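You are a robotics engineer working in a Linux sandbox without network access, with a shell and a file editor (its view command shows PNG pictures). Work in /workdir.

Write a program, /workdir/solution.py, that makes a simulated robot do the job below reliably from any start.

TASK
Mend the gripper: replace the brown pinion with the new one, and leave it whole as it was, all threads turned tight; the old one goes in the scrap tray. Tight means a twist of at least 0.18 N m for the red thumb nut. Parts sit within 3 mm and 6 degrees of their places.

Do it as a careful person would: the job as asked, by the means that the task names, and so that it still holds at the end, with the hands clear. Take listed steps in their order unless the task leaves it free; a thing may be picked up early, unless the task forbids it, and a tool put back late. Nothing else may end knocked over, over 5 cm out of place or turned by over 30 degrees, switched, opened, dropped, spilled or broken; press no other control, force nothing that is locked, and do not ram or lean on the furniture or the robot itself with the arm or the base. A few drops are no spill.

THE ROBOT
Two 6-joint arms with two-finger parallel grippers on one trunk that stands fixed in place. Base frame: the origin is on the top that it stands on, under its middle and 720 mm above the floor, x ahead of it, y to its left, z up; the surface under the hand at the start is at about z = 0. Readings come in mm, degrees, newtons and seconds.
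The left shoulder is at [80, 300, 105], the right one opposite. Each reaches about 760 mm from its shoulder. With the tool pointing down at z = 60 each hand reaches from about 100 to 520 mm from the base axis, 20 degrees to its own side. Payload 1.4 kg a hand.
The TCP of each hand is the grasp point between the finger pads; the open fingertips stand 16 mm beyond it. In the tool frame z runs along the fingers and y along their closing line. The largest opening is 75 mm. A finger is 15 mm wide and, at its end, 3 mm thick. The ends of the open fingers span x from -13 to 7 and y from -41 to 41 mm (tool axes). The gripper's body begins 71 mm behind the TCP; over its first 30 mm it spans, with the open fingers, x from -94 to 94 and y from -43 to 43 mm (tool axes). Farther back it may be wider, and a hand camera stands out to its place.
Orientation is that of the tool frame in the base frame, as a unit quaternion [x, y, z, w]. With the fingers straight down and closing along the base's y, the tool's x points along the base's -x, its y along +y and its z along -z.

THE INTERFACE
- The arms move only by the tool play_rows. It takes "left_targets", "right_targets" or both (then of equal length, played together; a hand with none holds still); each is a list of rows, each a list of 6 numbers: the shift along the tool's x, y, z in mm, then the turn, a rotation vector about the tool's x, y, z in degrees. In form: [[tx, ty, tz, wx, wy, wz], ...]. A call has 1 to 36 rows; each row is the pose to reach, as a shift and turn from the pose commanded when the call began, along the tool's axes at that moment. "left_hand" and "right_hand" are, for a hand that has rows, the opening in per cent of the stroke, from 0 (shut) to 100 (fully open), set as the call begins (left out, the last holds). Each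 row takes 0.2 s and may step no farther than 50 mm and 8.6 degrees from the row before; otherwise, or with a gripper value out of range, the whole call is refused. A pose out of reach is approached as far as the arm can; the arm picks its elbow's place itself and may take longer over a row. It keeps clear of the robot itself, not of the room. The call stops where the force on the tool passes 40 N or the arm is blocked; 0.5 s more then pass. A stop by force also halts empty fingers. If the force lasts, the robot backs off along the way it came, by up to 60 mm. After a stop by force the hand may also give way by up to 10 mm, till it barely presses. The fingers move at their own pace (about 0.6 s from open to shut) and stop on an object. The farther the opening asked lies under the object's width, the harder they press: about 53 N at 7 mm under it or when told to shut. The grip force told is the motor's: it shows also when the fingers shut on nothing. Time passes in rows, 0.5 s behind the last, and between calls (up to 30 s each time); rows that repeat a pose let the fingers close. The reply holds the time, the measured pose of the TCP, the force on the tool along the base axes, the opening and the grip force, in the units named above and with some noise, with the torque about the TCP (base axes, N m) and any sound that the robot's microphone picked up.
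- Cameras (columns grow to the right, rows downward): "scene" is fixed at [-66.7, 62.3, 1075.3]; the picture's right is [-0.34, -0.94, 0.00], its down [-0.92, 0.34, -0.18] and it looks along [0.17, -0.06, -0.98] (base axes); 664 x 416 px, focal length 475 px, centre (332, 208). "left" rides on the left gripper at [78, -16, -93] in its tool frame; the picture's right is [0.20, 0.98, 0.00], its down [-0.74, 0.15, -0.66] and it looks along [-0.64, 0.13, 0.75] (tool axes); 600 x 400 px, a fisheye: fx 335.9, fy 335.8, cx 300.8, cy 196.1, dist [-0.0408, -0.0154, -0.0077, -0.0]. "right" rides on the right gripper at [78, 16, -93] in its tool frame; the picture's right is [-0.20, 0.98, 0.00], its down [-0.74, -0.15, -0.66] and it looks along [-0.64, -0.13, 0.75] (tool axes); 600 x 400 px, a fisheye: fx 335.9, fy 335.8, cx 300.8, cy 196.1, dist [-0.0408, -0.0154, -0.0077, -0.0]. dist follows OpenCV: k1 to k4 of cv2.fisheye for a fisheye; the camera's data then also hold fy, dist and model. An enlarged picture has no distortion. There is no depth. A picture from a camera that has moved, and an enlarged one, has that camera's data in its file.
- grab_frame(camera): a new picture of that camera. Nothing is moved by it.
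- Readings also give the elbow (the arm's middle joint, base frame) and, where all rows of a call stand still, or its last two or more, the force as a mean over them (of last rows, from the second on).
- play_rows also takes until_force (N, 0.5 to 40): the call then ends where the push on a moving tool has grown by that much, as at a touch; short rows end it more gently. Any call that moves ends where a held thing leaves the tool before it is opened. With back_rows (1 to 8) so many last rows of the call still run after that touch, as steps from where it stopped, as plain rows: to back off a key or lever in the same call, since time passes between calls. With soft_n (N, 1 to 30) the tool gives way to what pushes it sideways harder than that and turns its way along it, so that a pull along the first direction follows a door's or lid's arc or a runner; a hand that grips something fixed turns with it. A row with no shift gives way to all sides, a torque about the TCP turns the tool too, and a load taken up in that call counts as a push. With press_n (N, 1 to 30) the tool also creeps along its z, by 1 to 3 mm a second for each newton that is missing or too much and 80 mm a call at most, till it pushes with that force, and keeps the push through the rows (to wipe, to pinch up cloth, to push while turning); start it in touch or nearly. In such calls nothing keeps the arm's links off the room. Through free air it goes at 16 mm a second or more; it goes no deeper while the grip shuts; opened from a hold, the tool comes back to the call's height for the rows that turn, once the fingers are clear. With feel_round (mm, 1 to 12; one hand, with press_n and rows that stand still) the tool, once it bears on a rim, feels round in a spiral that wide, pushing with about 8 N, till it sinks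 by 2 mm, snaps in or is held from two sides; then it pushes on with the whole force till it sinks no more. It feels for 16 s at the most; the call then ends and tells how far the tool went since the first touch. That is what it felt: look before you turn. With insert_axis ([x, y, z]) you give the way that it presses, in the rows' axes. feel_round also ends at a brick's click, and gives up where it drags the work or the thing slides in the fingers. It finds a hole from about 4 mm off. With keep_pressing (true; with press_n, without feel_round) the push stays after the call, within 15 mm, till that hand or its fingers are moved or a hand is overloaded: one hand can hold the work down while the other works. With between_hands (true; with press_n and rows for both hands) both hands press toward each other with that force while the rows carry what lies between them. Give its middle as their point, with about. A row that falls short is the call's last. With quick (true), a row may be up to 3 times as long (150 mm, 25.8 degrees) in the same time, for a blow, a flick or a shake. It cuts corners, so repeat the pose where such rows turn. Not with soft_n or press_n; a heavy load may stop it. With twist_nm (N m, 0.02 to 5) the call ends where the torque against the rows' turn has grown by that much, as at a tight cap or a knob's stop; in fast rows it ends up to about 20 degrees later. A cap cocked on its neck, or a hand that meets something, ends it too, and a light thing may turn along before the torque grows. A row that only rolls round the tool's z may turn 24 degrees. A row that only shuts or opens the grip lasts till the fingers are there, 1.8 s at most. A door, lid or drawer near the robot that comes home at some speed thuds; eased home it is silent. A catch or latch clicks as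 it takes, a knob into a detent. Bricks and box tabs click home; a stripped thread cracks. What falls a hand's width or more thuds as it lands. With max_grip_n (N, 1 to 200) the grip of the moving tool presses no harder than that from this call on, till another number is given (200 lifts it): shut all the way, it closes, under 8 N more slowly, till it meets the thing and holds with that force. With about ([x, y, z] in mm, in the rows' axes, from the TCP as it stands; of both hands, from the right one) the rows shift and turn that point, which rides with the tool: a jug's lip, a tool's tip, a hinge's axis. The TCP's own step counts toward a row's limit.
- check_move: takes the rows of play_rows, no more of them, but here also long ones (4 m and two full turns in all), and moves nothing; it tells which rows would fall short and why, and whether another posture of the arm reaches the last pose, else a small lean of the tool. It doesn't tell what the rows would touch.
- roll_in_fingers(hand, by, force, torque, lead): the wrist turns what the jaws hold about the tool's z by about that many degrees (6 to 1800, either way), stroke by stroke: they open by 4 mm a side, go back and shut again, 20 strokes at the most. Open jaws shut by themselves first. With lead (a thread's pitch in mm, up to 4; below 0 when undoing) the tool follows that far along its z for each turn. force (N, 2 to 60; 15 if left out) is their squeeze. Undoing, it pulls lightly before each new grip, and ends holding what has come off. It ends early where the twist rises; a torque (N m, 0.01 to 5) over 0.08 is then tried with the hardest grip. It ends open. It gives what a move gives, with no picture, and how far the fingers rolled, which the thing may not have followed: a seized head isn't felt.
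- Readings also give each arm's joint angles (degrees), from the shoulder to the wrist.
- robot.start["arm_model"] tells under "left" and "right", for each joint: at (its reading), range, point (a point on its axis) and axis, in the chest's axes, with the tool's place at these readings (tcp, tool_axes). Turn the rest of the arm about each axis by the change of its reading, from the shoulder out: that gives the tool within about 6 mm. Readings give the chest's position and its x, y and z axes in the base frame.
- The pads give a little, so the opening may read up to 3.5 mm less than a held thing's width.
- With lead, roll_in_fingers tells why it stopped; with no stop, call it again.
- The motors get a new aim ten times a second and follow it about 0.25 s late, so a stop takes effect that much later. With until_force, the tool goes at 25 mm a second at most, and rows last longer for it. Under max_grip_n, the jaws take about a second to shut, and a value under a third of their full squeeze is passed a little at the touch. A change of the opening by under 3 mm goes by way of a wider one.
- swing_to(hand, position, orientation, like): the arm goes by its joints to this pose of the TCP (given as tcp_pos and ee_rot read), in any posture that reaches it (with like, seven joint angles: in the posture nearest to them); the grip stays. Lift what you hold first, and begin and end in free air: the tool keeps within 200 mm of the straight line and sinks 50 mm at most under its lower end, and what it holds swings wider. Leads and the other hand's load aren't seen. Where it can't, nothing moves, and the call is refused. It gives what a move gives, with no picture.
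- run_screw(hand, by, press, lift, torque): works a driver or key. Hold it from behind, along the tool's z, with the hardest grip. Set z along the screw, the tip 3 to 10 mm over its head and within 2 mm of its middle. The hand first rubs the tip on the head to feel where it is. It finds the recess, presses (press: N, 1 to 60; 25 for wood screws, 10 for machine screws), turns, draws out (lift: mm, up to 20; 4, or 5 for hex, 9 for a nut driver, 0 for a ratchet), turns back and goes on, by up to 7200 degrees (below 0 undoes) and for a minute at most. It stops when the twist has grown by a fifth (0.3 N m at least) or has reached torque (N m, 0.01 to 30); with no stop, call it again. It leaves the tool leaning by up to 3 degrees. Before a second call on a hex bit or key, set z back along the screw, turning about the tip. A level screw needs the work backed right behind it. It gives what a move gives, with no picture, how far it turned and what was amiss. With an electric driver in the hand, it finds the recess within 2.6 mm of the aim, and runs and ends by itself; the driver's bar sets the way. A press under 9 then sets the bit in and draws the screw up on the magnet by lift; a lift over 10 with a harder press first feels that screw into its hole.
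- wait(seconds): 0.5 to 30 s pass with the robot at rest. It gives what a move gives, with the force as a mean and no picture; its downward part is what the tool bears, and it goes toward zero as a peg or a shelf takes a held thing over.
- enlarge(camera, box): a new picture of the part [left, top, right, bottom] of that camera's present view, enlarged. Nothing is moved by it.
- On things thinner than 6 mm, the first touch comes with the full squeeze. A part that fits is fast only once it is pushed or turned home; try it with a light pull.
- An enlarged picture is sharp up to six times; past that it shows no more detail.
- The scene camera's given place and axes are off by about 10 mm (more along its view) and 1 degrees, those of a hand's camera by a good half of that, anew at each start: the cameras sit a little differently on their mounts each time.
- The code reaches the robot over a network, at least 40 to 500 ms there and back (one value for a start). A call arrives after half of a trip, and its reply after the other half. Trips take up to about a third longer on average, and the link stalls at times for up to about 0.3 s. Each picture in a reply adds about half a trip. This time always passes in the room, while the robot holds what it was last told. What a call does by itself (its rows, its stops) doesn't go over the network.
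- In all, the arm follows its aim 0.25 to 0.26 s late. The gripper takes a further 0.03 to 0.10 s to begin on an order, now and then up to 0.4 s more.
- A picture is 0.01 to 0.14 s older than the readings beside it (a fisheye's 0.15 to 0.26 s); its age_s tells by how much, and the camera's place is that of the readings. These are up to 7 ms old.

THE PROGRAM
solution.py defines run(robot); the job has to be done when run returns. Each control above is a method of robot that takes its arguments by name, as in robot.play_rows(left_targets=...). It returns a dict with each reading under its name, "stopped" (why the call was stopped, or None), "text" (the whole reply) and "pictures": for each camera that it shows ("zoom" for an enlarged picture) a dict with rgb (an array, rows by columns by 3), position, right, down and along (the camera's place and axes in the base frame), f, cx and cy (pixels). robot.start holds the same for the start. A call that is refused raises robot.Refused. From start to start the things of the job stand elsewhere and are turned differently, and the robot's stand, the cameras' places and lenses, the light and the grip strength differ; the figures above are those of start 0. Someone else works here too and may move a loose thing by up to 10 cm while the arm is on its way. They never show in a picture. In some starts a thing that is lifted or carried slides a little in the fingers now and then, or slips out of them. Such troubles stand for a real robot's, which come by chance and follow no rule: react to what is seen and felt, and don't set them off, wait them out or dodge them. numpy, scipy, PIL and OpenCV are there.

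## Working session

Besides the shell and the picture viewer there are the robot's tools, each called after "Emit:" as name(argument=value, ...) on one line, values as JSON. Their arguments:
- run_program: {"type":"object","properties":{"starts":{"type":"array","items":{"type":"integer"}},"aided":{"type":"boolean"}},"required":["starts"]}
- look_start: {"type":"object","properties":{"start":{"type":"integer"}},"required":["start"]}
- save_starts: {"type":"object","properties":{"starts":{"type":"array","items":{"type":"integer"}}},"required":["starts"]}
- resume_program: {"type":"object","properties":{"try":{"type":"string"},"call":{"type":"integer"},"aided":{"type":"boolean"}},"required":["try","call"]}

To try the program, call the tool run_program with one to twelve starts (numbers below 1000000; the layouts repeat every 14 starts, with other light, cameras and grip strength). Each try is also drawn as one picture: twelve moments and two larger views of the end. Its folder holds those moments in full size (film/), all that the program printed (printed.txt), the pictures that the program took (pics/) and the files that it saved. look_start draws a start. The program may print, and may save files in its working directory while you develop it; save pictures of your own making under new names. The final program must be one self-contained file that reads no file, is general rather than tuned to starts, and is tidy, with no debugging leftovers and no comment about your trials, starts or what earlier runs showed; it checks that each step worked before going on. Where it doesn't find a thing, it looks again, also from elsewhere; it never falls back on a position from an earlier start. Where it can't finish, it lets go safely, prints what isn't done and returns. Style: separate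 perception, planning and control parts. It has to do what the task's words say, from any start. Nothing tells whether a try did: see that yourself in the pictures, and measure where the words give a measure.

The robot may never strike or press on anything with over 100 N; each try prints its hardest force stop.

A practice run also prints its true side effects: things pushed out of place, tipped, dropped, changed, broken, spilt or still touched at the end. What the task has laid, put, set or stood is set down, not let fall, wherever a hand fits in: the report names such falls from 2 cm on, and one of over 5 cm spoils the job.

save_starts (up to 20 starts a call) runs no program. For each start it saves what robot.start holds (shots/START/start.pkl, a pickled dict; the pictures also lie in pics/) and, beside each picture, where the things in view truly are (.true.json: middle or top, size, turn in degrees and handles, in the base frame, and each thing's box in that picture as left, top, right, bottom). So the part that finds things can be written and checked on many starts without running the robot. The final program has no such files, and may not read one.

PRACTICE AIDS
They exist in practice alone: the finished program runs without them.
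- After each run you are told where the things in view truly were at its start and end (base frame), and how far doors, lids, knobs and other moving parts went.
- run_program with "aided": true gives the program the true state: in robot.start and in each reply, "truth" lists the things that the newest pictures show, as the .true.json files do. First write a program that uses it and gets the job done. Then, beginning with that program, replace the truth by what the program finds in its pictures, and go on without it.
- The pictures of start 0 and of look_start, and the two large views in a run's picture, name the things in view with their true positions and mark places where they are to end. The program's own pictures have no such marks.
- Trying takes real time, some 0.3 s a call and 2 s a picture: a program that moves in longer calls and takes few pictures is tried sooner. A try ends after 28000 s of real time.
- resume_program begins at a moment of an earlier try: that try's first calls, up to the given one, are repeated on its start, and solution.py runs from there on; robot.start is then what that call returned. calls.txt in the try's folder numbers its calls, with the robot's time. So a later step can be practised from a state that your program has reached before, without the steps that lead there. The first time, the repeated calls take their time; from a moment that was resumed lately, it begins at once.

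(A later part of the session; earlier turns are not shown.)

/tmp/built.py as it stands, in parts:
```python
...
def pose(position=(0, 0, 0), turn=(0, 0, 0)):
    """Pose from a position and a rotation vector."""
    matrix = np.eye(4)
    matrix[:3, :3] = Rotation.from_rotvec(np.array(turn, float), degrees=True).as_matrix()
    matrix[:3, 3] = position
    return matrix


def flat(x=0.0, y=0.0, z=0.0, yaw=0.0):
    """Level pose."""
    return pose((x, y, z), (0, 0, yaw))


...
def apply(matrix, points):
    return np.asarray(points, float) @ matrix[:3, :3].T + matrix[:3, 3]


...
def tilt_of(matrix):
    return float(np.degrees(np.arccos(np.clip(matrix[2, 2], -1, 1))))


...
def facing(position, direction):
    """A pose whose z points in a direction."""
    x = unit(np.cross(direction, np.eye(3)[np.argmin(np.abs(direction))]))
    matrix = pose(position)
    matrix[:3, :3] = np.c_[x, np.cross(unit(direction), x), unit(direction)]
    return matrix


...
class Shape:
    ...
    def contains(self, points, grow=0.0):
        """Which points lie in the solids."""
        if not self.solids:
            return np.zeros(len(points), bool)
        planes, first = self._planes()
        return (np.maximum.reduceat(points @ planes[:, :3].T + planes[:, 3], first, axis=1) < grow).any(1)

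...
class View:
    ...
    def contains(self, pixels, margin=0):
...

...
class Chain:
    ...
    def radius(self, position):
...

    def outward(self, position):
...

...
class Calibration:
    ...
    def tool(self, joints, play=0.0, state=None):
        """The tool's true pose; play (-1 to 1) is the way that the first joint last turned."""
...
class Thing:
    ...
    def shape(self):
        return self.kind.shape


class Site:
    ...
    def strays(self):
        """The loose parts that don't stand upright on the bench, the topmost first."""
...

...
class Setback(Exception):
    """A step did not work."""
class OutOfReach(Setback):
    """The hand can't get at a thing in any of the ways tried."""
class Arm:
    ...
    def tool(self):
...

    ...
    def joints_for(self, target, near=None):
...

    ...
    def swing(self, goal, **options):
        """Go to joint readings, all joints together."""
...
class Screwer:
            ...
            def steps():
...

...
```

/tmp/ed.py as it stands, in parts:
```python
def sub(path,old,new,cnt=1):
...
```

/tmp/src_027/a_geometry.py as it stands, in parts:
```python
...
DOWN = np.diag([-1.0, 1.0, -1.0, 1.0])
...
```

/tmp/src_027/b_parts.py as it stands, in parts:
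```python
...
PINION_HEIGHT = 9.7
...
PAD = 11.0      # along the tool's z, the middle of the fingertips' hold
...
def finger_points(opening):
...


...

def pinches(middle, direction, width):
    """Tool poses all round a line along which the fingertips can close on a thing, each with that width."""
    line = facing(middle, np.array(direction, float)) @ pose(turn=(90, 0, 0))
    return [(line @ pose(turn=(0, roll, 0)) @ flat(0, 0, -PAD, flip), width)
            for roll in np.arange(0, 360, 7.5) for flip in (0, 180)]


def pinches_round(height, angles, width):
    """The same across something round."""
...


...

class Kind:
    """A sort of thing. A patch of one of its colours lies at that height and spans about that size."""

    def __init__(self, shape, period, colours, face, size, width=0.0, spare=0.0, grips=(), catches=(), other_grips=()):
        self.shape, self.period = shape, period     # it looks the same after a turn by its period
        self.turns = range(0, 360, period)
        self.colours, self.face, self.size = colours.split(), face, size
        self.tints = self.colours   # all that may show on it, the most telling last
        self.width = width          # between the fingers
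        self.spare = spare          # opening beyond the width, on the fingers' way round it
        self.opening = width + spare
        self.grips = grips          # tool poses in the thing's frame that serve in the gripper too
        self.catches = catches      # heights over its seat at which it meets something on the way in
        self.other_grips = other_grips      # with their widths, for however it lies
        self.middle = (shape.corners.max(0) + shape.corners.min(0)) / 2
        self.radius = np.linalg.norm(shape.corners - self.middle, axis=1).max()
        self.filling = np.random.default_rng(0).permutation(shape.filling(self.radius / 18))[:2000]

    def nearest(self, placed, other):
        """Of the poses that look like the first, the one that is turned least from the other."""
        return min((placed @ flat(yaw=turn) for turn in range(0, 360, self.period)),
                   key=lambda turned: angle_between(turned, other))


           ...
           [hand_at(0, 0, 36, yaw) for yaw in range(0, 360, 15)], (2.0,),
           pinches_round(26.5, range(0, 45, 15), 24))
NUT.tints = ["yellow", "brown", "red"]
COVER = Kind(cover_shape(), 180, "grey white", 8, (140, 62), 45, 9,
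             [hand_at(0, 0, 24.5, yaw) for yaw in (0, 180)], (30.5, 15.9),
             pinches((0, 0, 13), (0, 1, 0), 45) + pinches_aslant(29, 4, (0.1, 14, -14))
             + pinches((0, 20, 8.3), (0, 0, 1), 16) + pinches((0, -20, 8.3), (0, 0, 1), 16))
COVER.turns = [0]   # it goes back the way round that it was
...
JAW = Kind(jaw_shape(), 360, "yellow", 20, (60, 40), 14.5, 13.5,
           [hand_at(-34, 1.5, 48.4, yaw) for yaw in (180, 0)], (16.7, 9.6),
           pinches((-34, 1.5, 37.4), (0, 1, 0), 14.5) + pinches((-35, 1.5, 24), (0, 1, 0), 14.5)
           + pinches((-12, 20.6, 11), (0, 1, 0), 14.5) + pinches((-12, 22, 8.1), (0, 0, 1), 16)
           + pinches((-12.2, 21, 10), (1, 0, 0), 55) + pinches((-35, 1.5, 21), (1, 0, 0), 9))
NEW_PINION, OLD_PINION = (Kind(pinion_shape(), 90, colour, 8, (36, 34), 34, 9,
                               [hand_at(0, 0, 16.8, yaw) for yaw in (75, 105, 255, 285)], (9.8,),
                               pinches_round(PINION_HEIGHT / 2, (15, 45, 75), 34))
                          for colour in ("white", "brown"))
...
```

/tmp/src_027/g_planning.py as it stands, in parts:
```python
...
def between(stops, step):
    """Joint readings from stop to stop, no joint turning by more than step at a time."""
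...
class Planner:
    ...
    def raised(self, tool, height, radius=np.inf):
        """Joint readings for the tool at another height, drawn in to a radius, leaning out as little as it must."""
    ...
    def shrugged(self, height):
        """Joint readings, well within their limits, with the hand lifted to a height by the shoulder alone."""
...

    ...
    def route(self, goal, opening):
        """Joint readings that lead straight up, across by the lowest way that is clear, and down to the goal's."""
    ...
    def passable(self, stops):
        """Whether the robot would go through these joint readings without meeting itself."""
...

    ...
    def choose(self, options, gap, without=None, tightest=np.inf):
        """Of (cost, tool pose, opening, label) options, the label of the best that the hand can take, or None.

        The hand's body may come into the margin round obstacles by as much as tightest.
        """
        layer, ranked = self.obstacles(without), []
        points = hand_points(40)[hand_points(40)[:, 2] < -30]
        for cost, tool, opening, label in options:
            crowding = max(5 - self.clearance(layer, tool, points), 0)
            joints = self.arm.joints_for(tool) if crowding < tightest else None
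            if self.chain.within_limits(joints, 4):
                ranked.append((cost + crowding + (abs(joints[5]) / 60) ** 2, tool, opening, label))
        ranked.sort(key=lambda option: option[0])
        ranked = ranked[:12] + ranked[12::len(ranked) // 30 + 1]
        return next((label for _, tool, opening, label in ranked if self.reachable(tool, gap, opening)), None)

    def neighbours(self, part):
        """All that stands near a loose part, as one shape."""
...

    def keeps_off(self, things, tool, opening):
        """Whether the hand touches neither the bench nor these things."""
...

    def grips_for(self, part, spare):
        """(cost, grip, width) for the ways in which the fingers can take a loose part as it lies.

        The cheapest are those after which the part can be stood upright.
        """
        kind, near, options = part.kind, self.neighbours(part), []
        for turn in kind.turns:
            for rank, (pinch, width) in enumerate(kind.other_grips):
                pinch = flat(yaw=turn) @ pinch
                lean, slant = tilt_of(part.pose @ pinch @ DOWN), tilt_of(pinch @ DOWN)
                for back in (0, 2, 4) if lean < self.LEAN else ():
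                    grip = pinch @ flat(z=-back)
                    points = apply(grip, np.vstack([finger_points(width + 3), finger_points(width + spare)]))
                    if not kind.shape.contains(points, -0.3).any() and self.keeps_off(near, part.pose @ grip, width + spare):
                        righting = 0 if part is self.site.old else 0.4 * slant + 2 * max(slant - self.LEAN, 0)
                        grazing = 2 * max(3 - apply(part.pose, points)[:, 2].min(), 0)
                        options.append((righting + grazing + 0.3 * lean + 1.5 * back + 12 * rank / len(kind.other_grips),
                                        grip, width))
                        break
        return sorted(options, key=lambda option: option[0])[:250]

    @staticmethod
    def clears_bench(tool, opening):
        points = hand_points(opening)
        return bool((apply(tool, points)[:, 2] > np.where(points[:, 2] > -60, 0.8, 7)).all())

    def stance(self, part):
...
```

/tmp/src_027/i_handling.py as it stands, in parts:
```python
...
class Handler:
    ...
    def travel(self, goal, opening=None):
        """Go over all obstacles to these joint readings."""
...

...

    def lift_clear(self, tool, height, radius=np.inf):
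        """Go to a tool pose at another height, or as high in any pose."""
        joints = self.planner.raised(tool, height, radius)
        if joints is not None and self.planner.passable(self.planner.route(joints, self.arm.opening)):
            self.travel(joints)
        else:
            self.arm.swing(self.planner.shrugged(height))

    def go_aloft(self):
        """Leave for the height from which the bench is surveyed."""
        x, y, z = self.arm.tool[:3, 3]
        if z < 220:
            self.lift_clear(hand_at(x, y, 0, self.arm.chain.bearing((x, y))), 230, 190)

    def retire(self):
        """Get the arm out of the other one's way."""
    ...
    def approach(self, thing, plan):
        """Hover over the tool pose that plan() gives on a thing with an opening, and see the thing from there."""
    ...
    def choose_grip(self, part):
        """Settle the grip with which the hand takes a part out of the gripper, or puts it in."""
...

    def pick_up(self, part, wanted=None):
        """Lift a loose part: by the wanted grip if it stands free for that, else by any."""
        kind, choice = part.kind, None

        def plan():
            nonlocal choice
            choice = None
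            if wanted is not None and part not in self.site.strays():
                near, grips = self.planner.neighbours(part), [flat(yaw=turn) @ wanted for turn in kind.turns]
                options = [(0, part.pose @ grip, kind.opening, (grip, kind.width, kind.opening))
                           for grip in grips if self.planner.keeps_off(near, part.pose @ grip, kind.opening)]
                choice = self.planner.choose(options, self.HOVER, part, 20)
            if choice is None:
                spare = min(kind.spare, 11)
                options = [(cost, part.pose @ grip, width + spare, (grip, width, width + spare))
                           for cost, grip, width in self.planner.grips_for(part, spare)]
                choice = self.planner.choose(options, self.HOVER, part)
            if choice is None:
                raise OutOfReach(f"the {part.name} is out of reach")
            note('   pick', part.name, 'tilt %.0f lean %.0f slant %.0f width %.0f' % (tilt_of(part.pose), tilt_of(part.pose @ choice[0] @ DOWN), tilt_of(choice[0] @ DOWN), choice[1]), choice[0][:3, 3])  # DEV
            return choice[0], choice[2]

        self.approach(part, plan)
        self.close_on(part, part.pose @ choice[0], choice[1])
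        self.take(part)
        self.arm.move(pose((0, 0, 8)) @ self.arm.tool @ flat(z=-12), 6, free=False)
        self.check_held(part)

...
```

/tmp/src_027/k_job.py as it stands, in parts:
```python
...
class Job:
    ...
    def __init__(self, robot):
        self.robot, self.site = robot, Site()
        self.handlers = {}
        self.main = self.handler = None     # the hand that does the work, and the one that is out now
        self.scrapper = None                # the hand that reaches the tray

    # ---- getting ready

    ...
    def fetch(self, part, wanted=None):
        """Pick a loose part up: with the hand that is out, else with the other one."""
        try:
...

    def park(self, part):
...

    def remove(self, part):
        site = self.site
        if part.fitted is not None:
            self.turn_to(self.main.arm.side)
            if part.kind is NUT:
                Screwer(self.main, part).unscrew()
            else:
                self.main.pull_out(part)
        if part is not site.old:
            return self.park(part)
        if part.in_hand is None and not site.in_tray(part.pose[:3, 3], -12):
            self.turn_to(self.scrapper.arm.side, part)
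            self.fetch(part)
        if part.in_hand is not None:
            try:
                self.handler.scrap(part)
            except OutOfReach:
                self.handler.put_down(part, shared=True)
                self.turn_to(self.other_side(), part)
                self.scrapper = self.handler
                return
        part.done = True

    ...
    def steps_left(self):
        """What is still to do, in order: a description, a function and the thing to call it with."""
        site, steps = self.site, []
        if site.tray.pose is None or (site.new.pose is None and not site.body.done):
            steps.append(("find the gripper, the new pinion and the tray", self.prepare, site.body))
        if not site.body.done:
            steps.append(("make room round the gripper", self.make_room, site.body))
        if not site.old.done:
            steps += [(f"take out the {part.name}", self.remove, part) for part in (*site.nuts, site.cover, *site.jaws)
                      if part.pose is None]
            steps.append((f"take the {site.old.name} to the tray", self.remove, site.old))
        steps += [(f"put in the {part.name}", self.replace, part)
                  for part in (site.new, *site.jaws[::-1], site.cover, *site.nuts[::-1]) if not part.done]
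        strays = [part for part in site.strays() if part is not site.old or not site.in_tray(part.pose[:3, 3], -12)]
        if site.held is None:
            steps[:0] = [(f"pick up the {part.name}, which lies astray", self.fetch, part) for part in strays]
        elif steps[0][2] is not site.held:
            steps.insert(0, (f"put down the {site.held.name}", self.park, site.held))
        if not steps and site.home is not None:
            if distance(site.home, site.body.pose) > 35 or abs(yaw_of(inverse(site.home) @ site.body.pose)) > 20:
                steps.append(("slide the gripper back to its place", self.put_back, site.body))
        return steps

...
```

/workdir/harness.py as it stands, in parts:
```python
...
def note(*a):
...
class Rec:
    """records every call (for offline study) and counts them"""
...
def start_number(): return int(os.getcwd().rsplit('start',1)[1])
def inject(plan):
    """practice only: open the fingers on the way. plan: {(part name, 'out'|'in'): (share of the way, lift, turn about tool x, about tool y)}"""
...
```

```bash
cd /workdir && cat /tmp/ed.py && cat > /tmp/e1.py <<'EOF'
import sys; sys.path.insert(0,'/tmp')
from ed import *
sub('g_planning.py','''        ranked = ranked[:12] + ranked[12::len(ranked) // 30 + 1]
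''','')
sub('g_planning.py','''        kind, near, options = part.kind, self.neighbours(part), []
        for turn in kind.turns:
            for rank, (pinch, width) in enumerate(kind.other_grips):
                pinch = flat(yaw=turn) @ pinch
                lean, slant = tilt_of(part.pose @ pinch @ DOWN), tilt_of(pinch @ DOWN)
                for back in (0, 2, 4) if lean < self.LEAN else ():
                    grip = pinch @ flat(z=-back)
                    points = apply(grip, np.vstack([finger_points(width + 3), finger_points(width + spare)]))
                    if not kind.shape.contains(points, -0.3).any() and self.keeps_off(near, part.pose @ grip, width + spare):
                        righting = 0 if part is self.site.old else 0.4 * slant + 2 * max(slant - self.LEAN, 0)
                        grazing = 2 * max(3 - apply(part.pose, points)[:, 2].min(), 0)
                        options.append((righting + grazing + 0.3 * lean + 1.5 * back + 12 * rank / len(kind.other_grips),
                                        grip, width))
                        break
        return sorted(options, key=lambda option: option[0])[:250]
''','''        kind, near, options = part.kind, self.neighbours(part), []
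        for rank, (pinch, width) in enumerate(kind.other_grips):
            lean, slant = tilt_of(part.pose @ pinch @ DOWN), tilt_of(pinch @ DOWN)
            righting = 0 if part is self.site.old else 0.4 * slant + 2 * max(slant - self.LEAN, 0)
            for back in (0, 2, 4) if lean < self.LEAN else ():
                grip = pinch @ flat(z=-back)
                points = apply(grip, np.vstack([finger_points(width + 3), finger_points(width + spare)]))
                if self.keeps_off(near, part.pose @ grip, width + spare) and not kind.shape.contains(points, -0.3).any():
                    grazing = 2 * max(3 - apply(part.pose, points)[:, 2].min(), 0)
                    unusual = 12 * rank / len(kind.other_grips) * (kind in (JAW, COVER))
                    options.append((righting + grazing + unusual + 0.3 * lean + 1.5 * back, grip, width))
                    break
        return sorted(options, key=lambda option: option[0])[:250]

    def usual_grip(self, part, grip, gap):
        """This grip, or one that a loose part's symmetry makes equal, if the part stands free for it; else None."""
        near, opening = self.neighbours(part), part.kind.opening
        grips = [flat(yaw=turn) @ grip for turn in part.kind.turns] if part not in self.site.strays() else []
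        return self.choose([(0, part.pose @ grip, opening, grip) for grip in grips
                            if self.keeps_off(near, part.pose @ grip, opening)], gap, part, 20)
''')
sub('b_parts.py','pinches_round(26.5, range(0, 45, 15), 24))','pinches_round(26.5, range(0, 180, 15), 24))')
sub('b_parts.py','pinches_round(PINION_HEIGHT / 2, (15, 45, 75), 34))','pinches_round(PINION_HEIGHT / 2, range(15, 180, 30), 34))')
between('i_handling.py','''    def pick_up(self, part, wanted=None):''','''        self.approach(part, plan)''','''    def pick_up(self, part, wanted=None):
        """Lift a loose part: by the wanted grip if it stands free for that, else by any."""
        kind, choice = part.kind, None

        def plan():
            nonlocal choice
            grip = None if wanted is None else self.planner.usual_grip(part, wanted, self.HOVER)
            choice = grip, kind.width, kind.opening
            if grip is None:
                spare = min(kind.spare, 11)
                options = [(cost, part.pose @ grip, width + spare, (grip, width, width + spare))
                           for cost, grip, width in self.planner.grips_for(part, spare)]
                choice = self.planner.choose(options, self.HOVER, part)
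            if choice is None:
                raise OutOfReach(f"the {part.name} is out of reach")
            note('   pick', part.name, 'tilt %.0f lean %.0f slant %.0f width %.0f' % (tilt_of(part.pose), tilt_of(part.pose @ choice[0] @ DOWN), tilt_of(choice[0] @ DOWN), choice[1]), choice[0][:3, 3])  # DEV
            return choice[0], choice[2]

''')
between('i_handling.py','''    def lift_clear(self''','''    def go_aloft''','''    def lift_clear(self, tool, height, radius=np.inf):
        """Go to a tool pose at another height, or as high in any pose; if the robot is in the way, make room first."""
        arm, planner = self.arm, self.planner
        for _ in range(3):
            joints = planner.raised(tool, height, radius)
            if joints is not None and planner.passable(planner.route(joints, arm.opening)):
                return self.travel(joints)
            if planner.passable([planner.shrugged(height)]):
                return arm.swing(planner.shrugged(height))
            position = arm.tool[:3, 3]
            shift = np.clip(np.mean(planner.COMFORT) - arm.chain.radius(position), -50, 50)
            arm.swing(arm.joints_for(pose(shift * arm.chain.outward(position) + (0, 0, 15)) @ arm.tool, arm.joints))
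        raise Setback("the hand can't get clear")

''')
sub('k_job.py','''        self.scrapper = None                # the hand that reaches the tray
''','''        self.scrapper = None                # the hand that reaches the tray
        self.laid_out = False               # whether the new pinion has been seen to
''')
sub('k_job.py','''    def remove(self, part):''','''    def lay_out(self, part):
        """While the bench is still clear, move a part that the hand can't take from above to where it can."""
        main = self.main
        if part.in_hand is None and main.planner.usual_grip(part, main.choose_grip(part), main.HOVER) is None:
            self.fetch(part)
        if part.in_hand is not None:
            self.park(part)
        self.laid_out = True

    def remove(self, part):''')
sub('k_job.py','''        if not site.old.done:
            steps += [''','''        if not self.laid_out:
            steps.append((f"lay the {site.new.name} ready", self.lay_out, site.new))
        if not site.old.done:
            steps += [''')
EOF
python /tmp/e1.py && sed -n '/def pick_up/,/def shift_body/p' src/i_handling.py && sed -n '/def lift_clear/,/def retire/p' src/i_handling.py
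```

```text
def sub(path,old,new,cnt=1):
    path='/workdir/src/'+path
    s=open(path).read(); assert old in s,(path,old); open(path,'w').write(s.replace(old,new,cnt))
def between(path,a,b,new):
    path='/workdir/src/'+path
    s=open(path).read(); i=s.index(a); j=s.index(b,i) if b else len(s); open(path,'w').write(s[:i]+new+s[j:])
    def pick_up(self, part, wanted=None):
        """Lift a loose part: by the wanted grip if it stands free for that, else by any."""
        kind, choice = part.kind, None

        def plan():
            nonlocal choice
            grip = None if wanted is None else self.planner.usual_grip(part, wanted, self.HOVER)
            choice = grip, kind.width, kind.opening
            if grip is None:
                spare = min(kind.spare, 11)
                options = [(cost, part.pose @ grip, width + spare, (grip, width, width + spare))
                           for cost, grip, width in self.planner.grips_for(part, spare)]
                choice = self.planner.choose(options, self.HOVER, part)
            if choice is None:
                raise OutOfReach(f"the {part.name} is out of reach")
            note('   pick', part.name, 'tilt %.0f lean %.0f slant %.0f width %.0f' % (tilt_of(part.pose), tilt_of(part.pose @ choice[0] @ DOWN), tilt_of(choice[0] @ DOWN), choice[1]), choice[0][:3, 3])  # DEV
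            return choice[0], choice[2]

        self.approach(part, plan)
        self.close_on(part, part.pose @ choice[0], choice[1])
        self.take(part)
        self.arm.move(pose((0, 0, 8)) @ self.arm.tool @ flat(z=-12), 6, free=False)
        self.check_held(part)

    def shift_body(self, plan):
    def lift_clear(self, tool, height, radius=np.inf):
        """Go to a tool pose at another height, or as high in any pose; if the robot is in the way, make room first."""
        arm, planner = self.arm, self.planner
        for _ in range(3):
            joints = planner.raised(tool, height, radius)
            if joints is not None and planner.passable(planner.route(joints, arm.opening)):
                return self.travel(joints)
            if planner.passable([planner.shrugged(height)]):
                return arm.swing(planner.shrugged(height))
            position = arm.tool[:3, 3]
            shift = np.clip(np.mean(planner.COMFORT) - arm.chain.radius(position), -50, 50)
            arm.swing(arm.joints_for(pose(shift * arm.chain.outward(position) + (0, 0, 15)) @ arm.tool, arm.joints))
        raise Setback("the hand can't get clear")

    def go_aloft(self):
        """Leave for the height from which the bench is surveyed."""
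        x, y, z = self.arm.tool[:3, 3]
        if z < 220:
            self.lift_clear(hand_at(x, y, 0, self.arm.chain.bearing((x, y))), 230, 190)

    def retire(self):
```

```bash
cd /workdir && cat > /tmp/e2.py <<'EOF'
import sys; sys.path.insert(0,'/tmp')
from ed import *
between('b_parts.py','def pinches(','class Kind','''def pinches(middle, direction, width, cost=0.0):
    """Tool poses all round a line along which the fingertips can close on a thing, each with its width and cost."""
    line = facing(middle, np.array(direction, float)) @ pose(turn=(90, 0, 0))
    return [(line @ pose(turn=(0, roll, 0)) @ flat(0, 0, -PAD, flip), width, cost)
            for roll in np.arange(0, 360, 7.5) for flip in (0, 180)]


def pinches_round(height, angles, width):
    """The same across something round."""
    return [pinch for angle in angles for pinch in pinches((0, 0, height), flat(yaw=angle)[:3, 0], width)]


def pinches_aslant(half, height, angle, cost):
    """The same across the long edges of a plate that is tilted by an angle."""
    side, line = np.sign(angle), pose(turn=(angle, 0, 0))[:3, 1]
    width = 2 * (half * line[1] + height * abs(line[2]))
    return pinches((0, side * half, height) - side * line * width / 2, line, width, cost)


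''')
sub('b_parts.py','''             pinches((0, 0, 13), (0, 1, 0), 45) + pinches_aslant(29, 4, (0.1, 14, -14))
             + pinches((0, 20, 8.3), (0, 0, 1), 16) + pinches((0, -20, 8.3), (0, 0, 1), 16))''',
'''             pinches((0, 0, 13), (0, 1, 0), 45) + pinches((0, 0, 4), (0, 1, 0), 58, 2)
             + pinches_aslant(29, 4, 14, 5) + pinches_aslant(29, 4, -14, 5)
             + pinches((0, 20, 8.3), (0, 0, 1), 16, 9) + pinches((0, -20, 8.3), (0, 0, 1), 16, 9))''')
sub('b_parts.py','''           pinches((-34, 1.5, 37.4), (0, 1, 0), 14.5) + pinches((-35, 1.5, 24), (0, 1, 0), 14.5)
           + pinches((-12, 20.6, 11), (0, 1, 0), 14.5) + pinches((-12, 22, 8.1), (0, 0, 1), 16)
           + pinches((-12.2, 21, 10), (1, 0, 0), 55) + pinches((-35, 1.5, 21), (1, 0, 0), 9))''',
'''           pinches((-34, 1.5, 37.4), (0, 1, 0), 14.5) + pinches((-35, 1.5, 24), (0, 1, 0), 14.5, 2)
           + pinches((-12, 20.6, 11), (0, 1, 0), 14.5, 4) + pinches((-12, 22, 8.1), (0, 0, 1), 16, 6)
           + pinches((-12.2, 21, 10), (1, 0, 0), 55, 8) + pinches((-35, 1.5, 21), (1, 0, 0), 9, 10))''')
sub('b_parts.py','# with their widths, for however it lies','# with their widths and costs, for however it lies')
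sub('g_planning.py','for rank, (pinch, width) in enumerate(kind.other_grips):','for pinch, width, cost in kind.other_grips:')
sub('g_planning.py','''                    unusual = 12 * rank / len(kind.other_grips) * (kind in (JAW, COVER))
                    options.append((righting + grazing + unusual + 0.3 * lean + 1.5 * back, grip, width))''','''                    options.append((cost + righting + grazing + 0.3 * lean + 1.5 * back, grip, width))''')
EOF
python /tmp/e2.py && python t31.py 2>&1 | cut -c1-150
```

```text
thumb nut (0, 0, 0) 250 lean 0 slant 0 w24 [ 0.   0.  26.5] stance 0 [140. 140.] 0.1 0.3 0.4s
thumb nut (76, 0, 0) 94 lean 27 slant 52 w24 [ 0.   0.  26.5] stance 3 [140. 125.] 0.1 0.1 0.4s
thumb nut (0, 76, 0) 88 lean 31 slant 45 w24 [ 0.   0.  26.5] stance 0 [200. 185.] 0.1 0.1 0.4s
thumb nut (0, -76, 0) 94 lean 16 slant 82 w24 [ 0.   0.  26.5] stance 33 [ 65. 125.] 0.1 0.2 0.4s
thumb nut (180, 0, 0) 250 lean 38 slant 142 w24 [ 1.22 -2.11 23.33] stance 99 [ 80. 125.] 0.1 0.4 0.4s
jaw (0, 0, 0) 98 lean 0 slant 0 w9 [-35.    1.5  21. ] stance 0 [245. 395.] 0.1 0.2 0.4s
jaw (90, 0, 0) 54 lean 22 slant 68 w9 [-35.    1.5  21. ] stance 24 [290. 410.] 0.0 0.1 0.4s
jaw (-110, 0, 0) 54 lean 25 slant 90 w16 [-10.96  18.14   8.1 ] stance 42 [260. 380.] 0.0 0.1 0.4s
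jaw (0, -90, 0) 62 lean 8 slant 90 w16 [-12.   22.    8.1] stance 42 [245. 395.] 0.1 0.1 0.4s
jaw (0, 115, 0) 46 lean 40 slant 75 w14 [-34.    1.5  37.4] stance 27 [245. 365.] 0.1 0.1 0.4s
jaw (150, 0, 0) 52 lean 15 slant 135 w55 [-12.2  21.   10. ] stance 87 [260. 395.] 0.1 0.1 0.4s
cover (0, 0, 0) 35 lean 8 slant 8 w45 [ 0.  0. 13.] stance 0 [275.  65.] 0.0 0.1 0.4s
cover (37, 0, 0) 10 none
cover (52, 0, 0) 18 lean 39 slant 90 w16 [ 0.  20.   8.3] stance 42 [245.  65.] 0.0 0.1 0.4s
cover (65, 0, 0) 31 lean 26 slant 90 w16 [ 0.  20.   8.3] stance 42 [245.  65.] 0.0 0.1 0.4s
cover (0, 25, 0) 80 lean 25 slant 0 w45 [ 0.  0. 13.] stance 0 [275.  65.] 0.1 0.1 0.4s
new pinion (0, 0, 0) 123 lean 0 slant 0 w34 [0.   0.   4.85] stance 0 [125. 125.] 0.1 0.2 0.4s
new pinion (40, 0, 0) 74 lean 26 slant 15 w34 [0.   0.   4.85] stance 3 [125. 125.] 0.0 0.1 0.4s
new pinion (88, 0, 0) 42 lean 31 slant 60 w34 [0.   0.   4.85] stance 18 [125. 125.] 0.0 0.1 0.4s
```

```bash
cd /workdir && cat > drops.py <<'EOF'
N,C,J,O,P='thumb nut','cover','jaw','brown pinion','new pinion'
PLANS={
 55:{(C,'out'):(.05,0,0,0),(J,'in'):(.5,0,0,0)},
 56:{(C,'in'):(.9,0,0,0),(N,'out'):(.5,0,0,0)},
 57:{(C,'out'):(.4,0,0,0),(J,'in'):(1,0,0,0),(N,'in'):(1,0,0,0)},
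 58:{(C,'in'):(.6,0,0,10),(J,'out'):(.3,0,0,0),(O,'out'):(.3,0,0,0)},
 59:{(C,'out'):(.2,0,0,0),(P,'in'):(.9,0,0,0),(N,'in'):(.7,0,0,0)},
 60:{(C,'in'):(1,0,0,0),(N,'out'):(.1,0,0,0),(J,'out'):(.05,0,0,0)},
}
EOF
cat > solution.py <<'EOF'
import sys; sys.path.insert(0,'/workdir')
from harness import *
import k_job,drops
def run(robot):
    if start_number() in drops.PLANS: inject(dict(drops.PLANS[start_number()]))
    k_job.run(Rec(robot))
EOF
cp solution.py stub_drops.py; rm -rf /tmp/src_030; cp -r src /tmp/src_030
```

```text
(no output)
```

Emit:
run_program(starts=[53,54,55,56,57,58,59,60,61,65,79,93], aided=true)

```text
start 53: the program ran to its end; ended at 1192 s after 764 calls; force stops 0; side effects: none; picture: runs/030_start53/film.png
truly, at the start (base frame, mm): gripper body middle [203.0, 215.0, 31.0], turned -95.0 degrees; new pinion middle [95.0, 134.0, 5.0], turned -104.0 degrees; yellow jaw middle [215.0, 227.0, 52.0], turned -95.0 degrees; yellow jaw middle [191.0, 204.0, 52.0], turned 85.0 degrees; slotted cover middle [203.0, 215.0, 53.0], turned -95.0 degrees; red thumb nut middle [207.0, 273.0, 69.0], turned -95.0 degrees; red thumb nut middle [198.0, 158.0, 69.0], turned -95.0 degrees; brown pinion middle [203.0, 215.0, 33.0], turned -95.0 degrees; grip scrap top [156.0, 456.0, 4.0], turned -113.0 degrees; leaflet middle [430.0, 294.0, 133.0], turned -69.0 degrees; scrap tray middle [156.0, 456.0, 14.0], turned -113.0 degrees
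truly, at the end (base frame, mm): gripper body middle [206.0, 217.0, 31.0], turned -93.0 degrees; new pinion middle [206.0, 217.0, 33.0], turned -5.0 degrees; yellow jaw middle [218.0, 229.0, 52.0], turned -93.0 degrees; yellow jaw middle [194.0, 206.0, 52.0], turned 87.0 degrees; slotted cover middle [206.0, 216.0, 53.0], turned -93.0 degrees; red thumb nut middle [209.0, 275.0, 69.0], turned -126.0 degrees; red thumb nut middle [203.0, 159.0, 69.0], turned -166.0 degrees; brown pinion middle [157.0, 455.0, 9.0], turned -8.0 degrees; grip scrap top [156.0, 456.0, 4.0], turned -113.0 degrees; leaflet middle [430.0, 294.0, 133.0], turned -69.0 degrees; scrap tray middle [156.0, 456.0, 14.0], turned -113.0 degrees
The gripper is mended, and the brown pinion is in the scrap tray.

start 54: the program ran to its end; ended at 1775 s after 1016 calls; force stops 0; side effects: none; picture: runs/030_start54/film.png
truly, at the start (base frame, mm): gripper body middle [179.0, 201.0, 31.0], turned -80.0 degrees; new pinion middle [119.0, 66.0, 5.0], turned 21.0 degrees; yellow jaw middle [188.0, 216.0, 52.0], turned -80.0 degrees; yellow jaw middle [171.0, 187.0, 52.0], turned 100.0 degrees; slotted cover middle [179.0, 201.0, 53.0], turned -80.0 degrees; red thumb nut middle [169.0, 258.0, 69.0], turned -80.0 degrees; red thumb nut middle [190.0, 144.0, 69.0], turned -80.0 degrees; brown pinion middle [179.0, 201.0, 33.0], turned -80.0 degrees; grip scrap top [238.0, 420.0, 4.0], turned -132.0 degrees; scrap tray middle [238.0, 420.0, 14.0], turned -132.0 degrees; leaflet middle [487.0, 369.0, 133.0], turned -104.0 degrees
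truly, at the end (base frame, mm): gripper body middle [189.0, 214.0, 31.0], turned -60.0 degrees; new pinion middle [189.0, 214.0, 33.0], turned 118.0 degrees; yellow jaw middle [193.0, 230.0, 52.0], turned -60.0 degrees; yellow jaw middle [186.0, 198.0, 52.0], turned 119.0 degrees; slotted cover middle [189.0, 214.0, 53.0], turned -60.0 degrees; red thumb nut middle [160.0, 264.0, 69.0], turned -123.0 degrees; red thumb nut middle [218.0, 163.0, 69.0], turned -137.0 degrees; brown pinion middle [238.0, 420.0, 9.0], turned -27.0 degrees; grip scrap top [238.0, 420.0, 4.0], turned -132.0 degrees; scrap tray middle [238.0, 420.0, 14.0], turned -132.0 degrees; leaflet middle [487.0, 369.0, 133.0], turned -104.0 degrees
The gripper is mended, and the brown pinion is in the scrap tray.

start 55: the program ran to its end; ended at 1510 s after 960 calls; force stops 0; side effects: none; picture: runs/030_start55/film.png
truly, at the start (base frame, mm): gripper body middle [271.0, 194.0, 31.0], turned -69.0 degrees; new pinion middle [79.0, 114.0, 5.0], turned -91.0 degrees; yellow jaw middle [277.0, 210.0, 52.0], turned -69.0 degrees; yellow jaw middle [265.0, 178.0, 52.0], turned 111.0 degrees; slotted cover middle [271.0, 194.0, 53.0], turned -69.0 degrees; red thumb nut middle [250.0, 248.0, 69.0], turned -69.0 degrees; red thumb nut middle [292.0, 140.0, 69.0], turned -69.0 degrees; brown pinion middle [271.0, 194.0, 33.0], turned -69.0 degrees; grip scrap top [287.0, 425.0, 4.0], turned -120.0 degrees; leaflet middle [501.0, 312.0, 133.0], turned -97.0 degrees; scrap tray middle [287.0, 425.0, 14.0], turned -120.0 degrees
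truly, at the end (base frame, mm): gripper body middle [273.0, 201.0, 31.0], turned -65.0 degrees; new pinion middle [273.0, 201.0, 33.0], turned 24.0 degrees; yellow jaw middle [278.0, 216.0, 52.0], turned -65.0 degrees; yellow jaw middle [268.0, 185.0, 52.0], turned 115.0 degrees; slotted cover middle [273.0, 200.0, 53.0], turned -64.0 degrees; red thumb nut middle [248.0, 253.0, 69.0], turned -101.0 degrees; red thumb nut middle [298.0, 148.0, 69.0], turned -95.0 degrees; brown pinion middle [286.0, 425.0, 9.0], turned -45.0 degrees; grip scrap top [287.0, 425.0, 4.0], turned -120.0 degrees; scrap tray middle [287.0, 425.0, 14.0], turned -120.0 degrees; leaflet middle [501.0, 312.0, 133.0], turned -97.0 degrees
The gripper is mended, and the brown pinion is in the scrap tray.

start 56: the program ran to its end; ended at 1350 s after 909 calls; force stops 0; side effects: none; picture: runs/030_start56/film.png
truly, at the start (base frame, mm): gripper body middle [198.0, -205.0, 31.0], turned -2.0 degrees; new pinion middle [49.0, -535.0, 5.0], turned 100.0 degrees; yellow jaw middle [186.0, -194.0, 52.0], turned -2.0 degrees; yellow jaw middle [210.0, -217.0, 52.0], turned 178.0 degrees; slotted cover middle [198.0, -205.0, 53.0], turned -2.0 degrees; red thumb nut middle [140.0, -203.0, 69.0], turned -2.0 degrees; red thumb nut middle [256.0, -208.0, 69.0], turned -2.0 degrees; brown pinion middle [198.0, -205.0, 33.0], turned -2.0 degrees; grip scrap top [112.0, 156.0, 4.0], turned -83.0 degrees; leaflet middle [486.0, -97.0, 133.0], turned -103.0 degrees; scrap tray middle [112.0, 156.0, 14.0], turned -83.0 degrees
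truly, at the end (base frame, mm): gripper body middle [198.0, -207.0, 31.0], turned -2.0 degrees; new pinion middle [198.0, -207.0, 33.0], turned -93.0 degrees; yellow jaw middle [186.0, -196.0, 52.0], turned -3.0 degrees; yellow jaw middle [210.0, -219.0, 52.0], turned 178.0 degrees; slotted cover middle [198.0, -208.0, 53.0], turned -2.0 degrees; red thumb nut middle [140.0, -205.0, 69.0], turned -85.0 degrees; red thumb nut middle [256.0, -209.0, 69.0], turned -39.0 degrees; brown pinion middle [113.0, 157.0, 9.0], turned -99.0 degrees; grip scrap top [112.0, 156.0, 4.0], turned -83.0 degrees; leaflet middle [486.0, -97.0, 133.0], turned -103.0 degrees
The gripper is mended, and the brown pinion is in the scrap tray.

start 57: the program ran to its end; ended at 1909 s after 1276 calls; force stops 0; side effects: none; picture: runs/030_start57/film.png
truly, at the start (base frame, mm): gripper body middle [301.0, 204.0, 31.0], turned -161.0 degrees; yellow jaw middle [316.0, 198.0, 52.0], turned -161.0 degrees; yellow jaw middle [285.0, 210.0, 52.0], turned 19.0 degrees; slotted cover middle [301.0, 204.0, 53.0], turned -161.0 degrees; red thumb nut middle [355.0, 224.0, 69.0], turned -161.0 degrees; red thumb nut middle [246.0, 185.0, 69.0], turned -161.0 degrees; brown pinion middle [301.0, 204.0, 33.0], turned -161.0 degrees; grip scrap top [193.0, 362.0, 4.0], turned -91.0 degrees; leaflet middle [523.0, 154.0, 133.0], turned -91.0 degrees; scrap tray middle [193.0, 362.0, 14.0], turned -91.0 degrees
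truly, at the end (base frame, mm): gripper body middle [301.0, 205.0, 31.0], turned -161.0 degrees; new pinion middle [301.0, 205.0, 33.0], turned 19.0 degrees; yellow jaw middle [316.0, 199.0, 52.0], turned -161.0 degrees; yellow jaw middle [285.0, 212.0, 52.0], turned 18.0 degrees; slotted cover middle [301.0, 206.0, 53.0], turned -161.0 degrees; red thumb nut middle [300.0, 105.0, 16.0], turned 155.0 degrees; red thumb nut middle [161.0, 364.0, 15.0], turned 7.0 degrees; brown pinion middle [197.0, 367.0, 9.0], turned -52.0 degrees; grip scrap top [192.0, 361.0, 4.0], turned -92.0 degrees; scrap tray middle [192.0, 361.0, 14.0], turned -92.0 degrees; leaflet middle [523.0, 154.0, 133.0], turned -91.0 degrees
Stopped: could not put in the thumb nut: the thumb nut is nowhere to be seen.
Not done: put in the thumb nut; put in the thumb nut

start 58: the program ran to its end; ended at 2136 s after 1118 calls; force stops 0; side effects: none; picture: runs/030_start58/film.png
truly, at the start (base frame, mm): gripper body middle [71.0, -521.0, 31.0], turned -91.0 degrees; new pinion middle [-45.0, -566.0, 5.0], turned -111.0 degrees; yellow jaw middle [82.0, -508.0, 52.0], turned -91.0 degrees; yellow jaw middle [60.0, -533.0, 52.0], turned 89.0 degrees; slotted cover middle [71.0, -521.0, 53.0], turned -91.0 degrees; red thumb nut middle [71.0, -463.0, 69.0], turned -91.0 degrees; red thumb nut middle [70.0, -579.0, 69.0], turned -91.0 degrees; brown pinion middle [71.0, -521.0, 33.0], turned -91.0 degrees; grip scrap top [233.0, -145.0, 4.0], turned -86.0 degrees; leaflet middle [429.0, -351.0, 133.0], turned -100.0 degrees; scrap tray middle [233.0, -145.0, 14.0], turned -86.0 degrees
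truly, at the end (base frame, mm): gripper body middle [77.0, -517.0, 31.0], turned -82.0 degrees; new pinion middle [77.0, -517.0, 33.0], turned -175.0 degrees; yellow jaw middle [87.0, -505.0, 52.0], turned -82.0 degrees; yellow jaw middle [68.0, -530.0, 52.0], turned 98.0 degrees; slotted cover middle [78.0, -517.0, 53.0], turned -82.0 degrees; red thumb nut middle [69.0, -460.0, 69.0], turned -164.0 degrees; red thumb nut middle [85.0, -575.0, 69.0], turned -160.0 degrees; brown pinion middle [229.0, -150.0, 9.0], turned 49.0 degrees; grip scrap top [231.0, -149.0, 4.0], turned -86.0 degrees; leaflet middle [429.0, -351.0, 133.0], turned -100.0 degrees; scrap tray middle [231.0, -149.0, 14.0], turned -86.0 degrees
The gripper is mended, and the brown pinion is in the scrap tray.

start 59: the program ran to its end; ended at 1678 s after 1012 calls; force stops 0; side effects: none; picture: runs/030_start59/film.png
truly, at the start (base frame, mm): gripper body middle [231.0, -352.0, 31.0], turned -56.0 degrees; new pinion middle [43.0, -434.0, 5.0], turned -107.0 degrees; yellow jaw middle [233.0, -336.0, 52.0], turned -56.0 degrees; yellow jaw middle [228.0, -369.0, 52.0], turned 124.0 degrees; slotted cover middle [231.0, -352.0, 53.0], turned -56.0 degrees; red thumb nut middle [198.0, -304.0, 69.0], turned -56.0 degrees; red thumb nut middle [263.0, -400.0, 69.0], turned -56.0 degrees; brown pinion middle [231.0, -352.0, 33.0], turned -56.0 degrees; grip scrap top [294.0, -127.0, 4.0], turned 102.0 degrees; leaflet middle [535.0, -217.0, 133.0], turned -89.0 degrees; scrap tray middle [294.0, -127.0, 14.0], turned 102.0 degrees
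truly, at the end (base frame, mm): gripper body middle [231.0, -352.0, 31.0], turned -56.0 degrees; new pinion middle [230.0, -352.0, 33.0], turned -57.0 degrees; yellow jaw middle [233.0, -335.0, 52.0], turned -55.0 degrees; yellow jaw middle [228.0, -368.0, 52.0], turned 124.0 degrees; slotted cover middle [298.0, -339.0, 8.0], turned -53.0 degrees; red thumb nut middle [180.0, -440.0, 16.0], turned -122.0 degrees; red thumb nut middle [313.0, -290.0, 16.0], turned -67.0 degrees; brown pinion middle [295.0, -129.0, 9.0], turned -33.0 degrees; grip scrap top [294.0, -127.0, 4.0], turned 102.0 degrees; scrap tray middle [294.0, -127.0, 14.0], turned 102.0 degrees; leaflet middle [535.0, -217.0, 133.0], turned -89.0 degrees
Stopped: could not put in the cover: the cover is nowhere to be seen.
Not done: put in the cover; put in the thumb nut; put in the thumb nut

start 60: the program ran to its end; ended at 1544 s after 963 calls; force stops 0; side effects: none; picture: runs/030_start60/film.png
truly, at the start (base frame, mm): gripper body middle [217.0, -350.0, 31.0], turned -118.0 degrees; new pinion middle [235.0, -560.0, 5.0], turned -5.0 degrees; yellow jaw middle [233.0, -345.0, 52.0], turned -118.0 degrees; yellow jaw middle [202.0, -356.0, 52.0], turned 62.0 degrees; slotted cover middle [217.0, -350.0, 53.0], turned -118.0 degrees; red thumb nut middle [245.0, -299.0, 69.0], turned -118.0 degrees; red thumb nut middle [190.0, -401.0, 69.0], turned -118.0 degrees; brown pinion middle [217.0, -350.0, 33.0], turned -118.0 degrees; leaflet middle [451.0, -411.0, 133.0], turned -80.0 degrees; scrap tray middle [115.0, 76.0, 14.0], turned -83.0 degrees
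truly, at the end (base frame, mm): gripper body middle [217.0, -349.0, 31.0], turned -117.0 degrees; new pinion middle [217.0, -349.0, 33.0], turned 62.0 degrees; yellow jaw middle [232.0, -344.0, 52.0], turned -116.0 degrees; yellow jaw middle [201.0, -355.0, 52.0], turned 63.0 degrees; slotted cover middle [217.0, -349.0, 53.0], turned -116.0 degrees; red thumb nut middle [243.0, -297.0, 69.0], turned 166.0 degrees; red thumb nut middle [191.0, -401.0, 69.0], turned -58.0 degrees; brown pinion middle [115.0, 74.0, 9.0], turned -38.0 degrees; grip scrap top [115.0, 76.0, 4.0], turned -83.0 degrees; leaflet middle [451.0, -411.0, 133.0], turned -80.0 degrees
The gripper is mended, and the brown pinion is in the scrap tray.

start 61: the program ran to its end; ended at 1579 s after 837 calls; force stops 0; side effects: none; picture: runs/030_start61/film.png
truly, at the start (base frame, mm): gripper body middle [303.0, 194.0, 31.0], turned -113.0 degrees; new pinion middle [95.0, -166.0, 5.0], turned -2.0 degrees; yellow jaw middle [318.0, 201.0, 52.0], turned -113.0 degrees; yellow jaw middle [288.0, 186.0, 52.0], turned 67.0 degrees; slotted cover middle [303.0, 194.0, 53.0], turned -113.0 degrees; red thumb nut middle [326.0, 247.0, 69.0], turned -113.0 degrees; red thumb nut middle [280.0, 140.0, 69.0], turned -113.0 degrees; brown pinion middle [303.0, 194.0, 33.0], turned -113.0 degrees; grip scrap top [183.0, 433.0, 4.0], turned -102.0 degrees; leaflet middle [519.0, 277.0, 133.0], turned -90.0 degrees; scrap tray middle [183.0, 433.0, 14.0], turned -102.0 degrees
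truly, at the end (base frame, mm): gripper body middle [300.0, 197.0, 31.0], turned -117.0 degrees; new pinion middle [301.0, 198.0, 33.0], turned 61.0 degrees; yellow jaw middle [316.0, 203.0, 52.0], turned -117.0 degrees; yellow jaw middle [285.0, 192.0, 52.0], turned 63.0 degrees; slotted cover middle [301.0, 197.0, 53.0], turned -117.0 degrees; red thumb nut middle [327.0, 249.0, 69.0], turned -158.0 degrees; red thumb nut middle [274.0, 146.0, 69.0], turned 166.0 degrees; brown pinion middle [185.0, 435.0, 9.0], turned -27.0 degrees; grip scrap top [183.0, 433.0, 4.0], turned -102.0 degrees; scrap tray middle [183.0, 433.0, 14.0], turned -102.0 degrees; leaflet middle [519.0, 277.0, 133.0], turned -90.0 degrees
The gripper is mended, and the brown pinion is in the scrap tray.

start 65: the program ran to its end; ended at 1234 s after 822 calls; force stops 0; side effects: none; picture: runs/030_start65/film.png
truly, at the start (base frame, mm): gripper body middle [122.0, -476.0, 31.0], turned -167.0 degrees; new pinion middle [147.0, -311.0, 5.0], turned 115.0 degrees; yellow jaw middle [137.0, -484.0, 52.0], turned -167.0 degrees; yellow jaw middle [108.0, -468.0, 52.0], turned 13.0 degrees; slotted cover middle [122.0, -476.0, 53.0], turned -167.0 degrees; red thumb nut middle [179.0, -464.0, 69.0], turned -167.0 degrees; red thumb nut middle [66.0, -489.0, 69.0], turned -167.0 degrees; brown pinion middle [122.0, -476.0, 33.0], turned -167.0 degrees; grip scrap top [69.0, -160.0, 4.0], turned 150.0 degrees; leaflet middle [419.0, -292.0, 133.0], turned -83.0 degrees; scrap tray middle [69.0, -160.0, 14.0], turned 150.0 degrees
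truly, at the end (base frame, mm): gripper body middle [120.0, -473.0, 31.0], turned -165.0 degrees; new pinion middle [120.0, -473.0, 33.0], turned 102.0 degrees; yellow jaw middle [134.0, -480.0, 52.0], turned -165.0 degrees; yellow jaw middle [106.0, -465.0, 52.0], turned 14.0 degrees; slotted cover middle [120.0, -472.0, 53.0], turned -165.0 degrees; red thumb nut middle [176.0, -458.0, 69.0], turned 115.0 degrees; red thumb nut middle [64.0, -487.0, 69.0], turned 119.0 degrees; leaflet middle [419.0, -292.0, 133.0], turned -83.0 degrees; scrap tray middle [69.0, -160.0, 14.0], turned 150.0 degrees
The gripper is mended, and the brown pinion is in the scrap tray.

start 79: the program ran to its end; ended at 1299 s after 885 calls; force stops 0; side effects: none; picture: runs/030_start79/film.png
truly, at the start (base frame, mm): gripper body middle [122.0, -476.0, 31.0], turned -167.0 degrees; new pinion middle [147.0, -311.0, 5.0], turned 115.0 degrees; yellow jaw middle [137.0, -484.0, 52.0], turned -167.0 degrees; yellow jaw middle [108.0, -468.0, 52.0], turned 13.0 degrees; slotted cover middle [122.0, -476.0, 53.0], turned -167.0 degrees; red thumb nut middle [179.0, -464.0, 69.0], turned -167.0 degrees; red thumb nut middle [66.0, -489.0, 69.0], turned -167.0 degrees; brown pinion middle [122.0, -476.0, 33.0], turned -167.0 degrees; grip scrap top [69.0, -160.0, 4.0], turned 150.0 degrees; leaflet middle [419.0, -292.0, 133.0], turned -83.0 degrees; scrap tray middle [69.0, -160.0, 14.0], turned 150.0 degrees
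truly, at the end (base frame, mm): gripper body middle [118.0, -471.0, 31.0], turned -159.0 degrees; new pinion middle [118.0, -471.0, 33.0], turned 108.0 degrees; yellow jaw middle [132.0, -478.0, 52.0], turned -159.0 degrees; yellow jaw middle [103.0, -465.0, 52.0], turned 21.0 degrees; slotted cover middle [117.0, -471.0, 53.0], turned -159.0 degrees; red thumb nut middle [172.0, -451.0, 69.0], turned 123.0 degrees; red thumb nut middle [64.0, -492.0, 69.0], turned 125.0 degrees; brown pinion middle [69.0, -160.0, 9.0], turned -46.0 degrees; grip scrap top [69.0, -160.0, 4.0], turned 150.0 degrees; leaflet middle [419.0, -292.0, 133.0], turned -83.0 degrees; scrap tray middle [69.0, -160.0, 14.0], turned 150.0 degrees
The gripper is mended, and the brown pinion is in the scrap tray.

start 93: the program ran to its end; ended at 1304 s after 832 calls; force stops 0; side effects: none; picture: runs/030_start93/film.png
truly, at the start (base frame, mm): gripper body middle [122.0, -476.0, 31.0], turned -167.0 degrees; new pinion middle [147.0, -311.0, 5.0], turned 115.0 degrees; yellow jaw middle [137.0, -484.0, 52.0], turned -167.0 degrees; yellow jaw middle [108.0, -468.0, 52.0], turned 13.0 degrees; slotted cover middle [122.0, -476.0, 53.0], turned -167.0 degrees; red thumb nut middle [179.0, -464.0, 69.0], turned -167.0 degrees; red thumb nut middle [66.0, -489.0, 69.0], turned -167.0 degrees; brown pinion middle [122.0, -476.0, 33.0], turned -167.0 degrees; leaflet middle [419.0, -292.0, 133.0], turned -83.0 degrees; scrap tray middle [69.0, -160.0, 14.0], turned 150.0 degrees
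truly, at the end (base frame, mm): gripper body middle [123.0, -473.0, 31.0], turned -167.0 degrees; new pinion middle [123.0, -473.0, 33.0], turned 100.0 degrees; yellow jaw middle [137.0, -481.0, 52.0], turned -167.0 degrees; yellow jaw middle [109.0, -465.0, 52.0], turned 12.0 degrees; slotted cover middle [123.0, -473.0, 53.0], turned -167.0 degrees; red thumb nut middle [180.0, -461.0, 69.0], turned 114.0 degrees; red thumb nut middle [66.0, -486.0, 69.0], turned 116.0 degrees; brown pinion middle [71.0, -159.0, 9.0], turned -46.0 degrees; leaflet middle [419.0, -292.0, 133.0], turned -83.0 degrees; scrap tray middle [69.0, -160.0, 14.0], turned 150.0 degrees
The gripper is mended, and the brown pinion is in the scrap tray.
```

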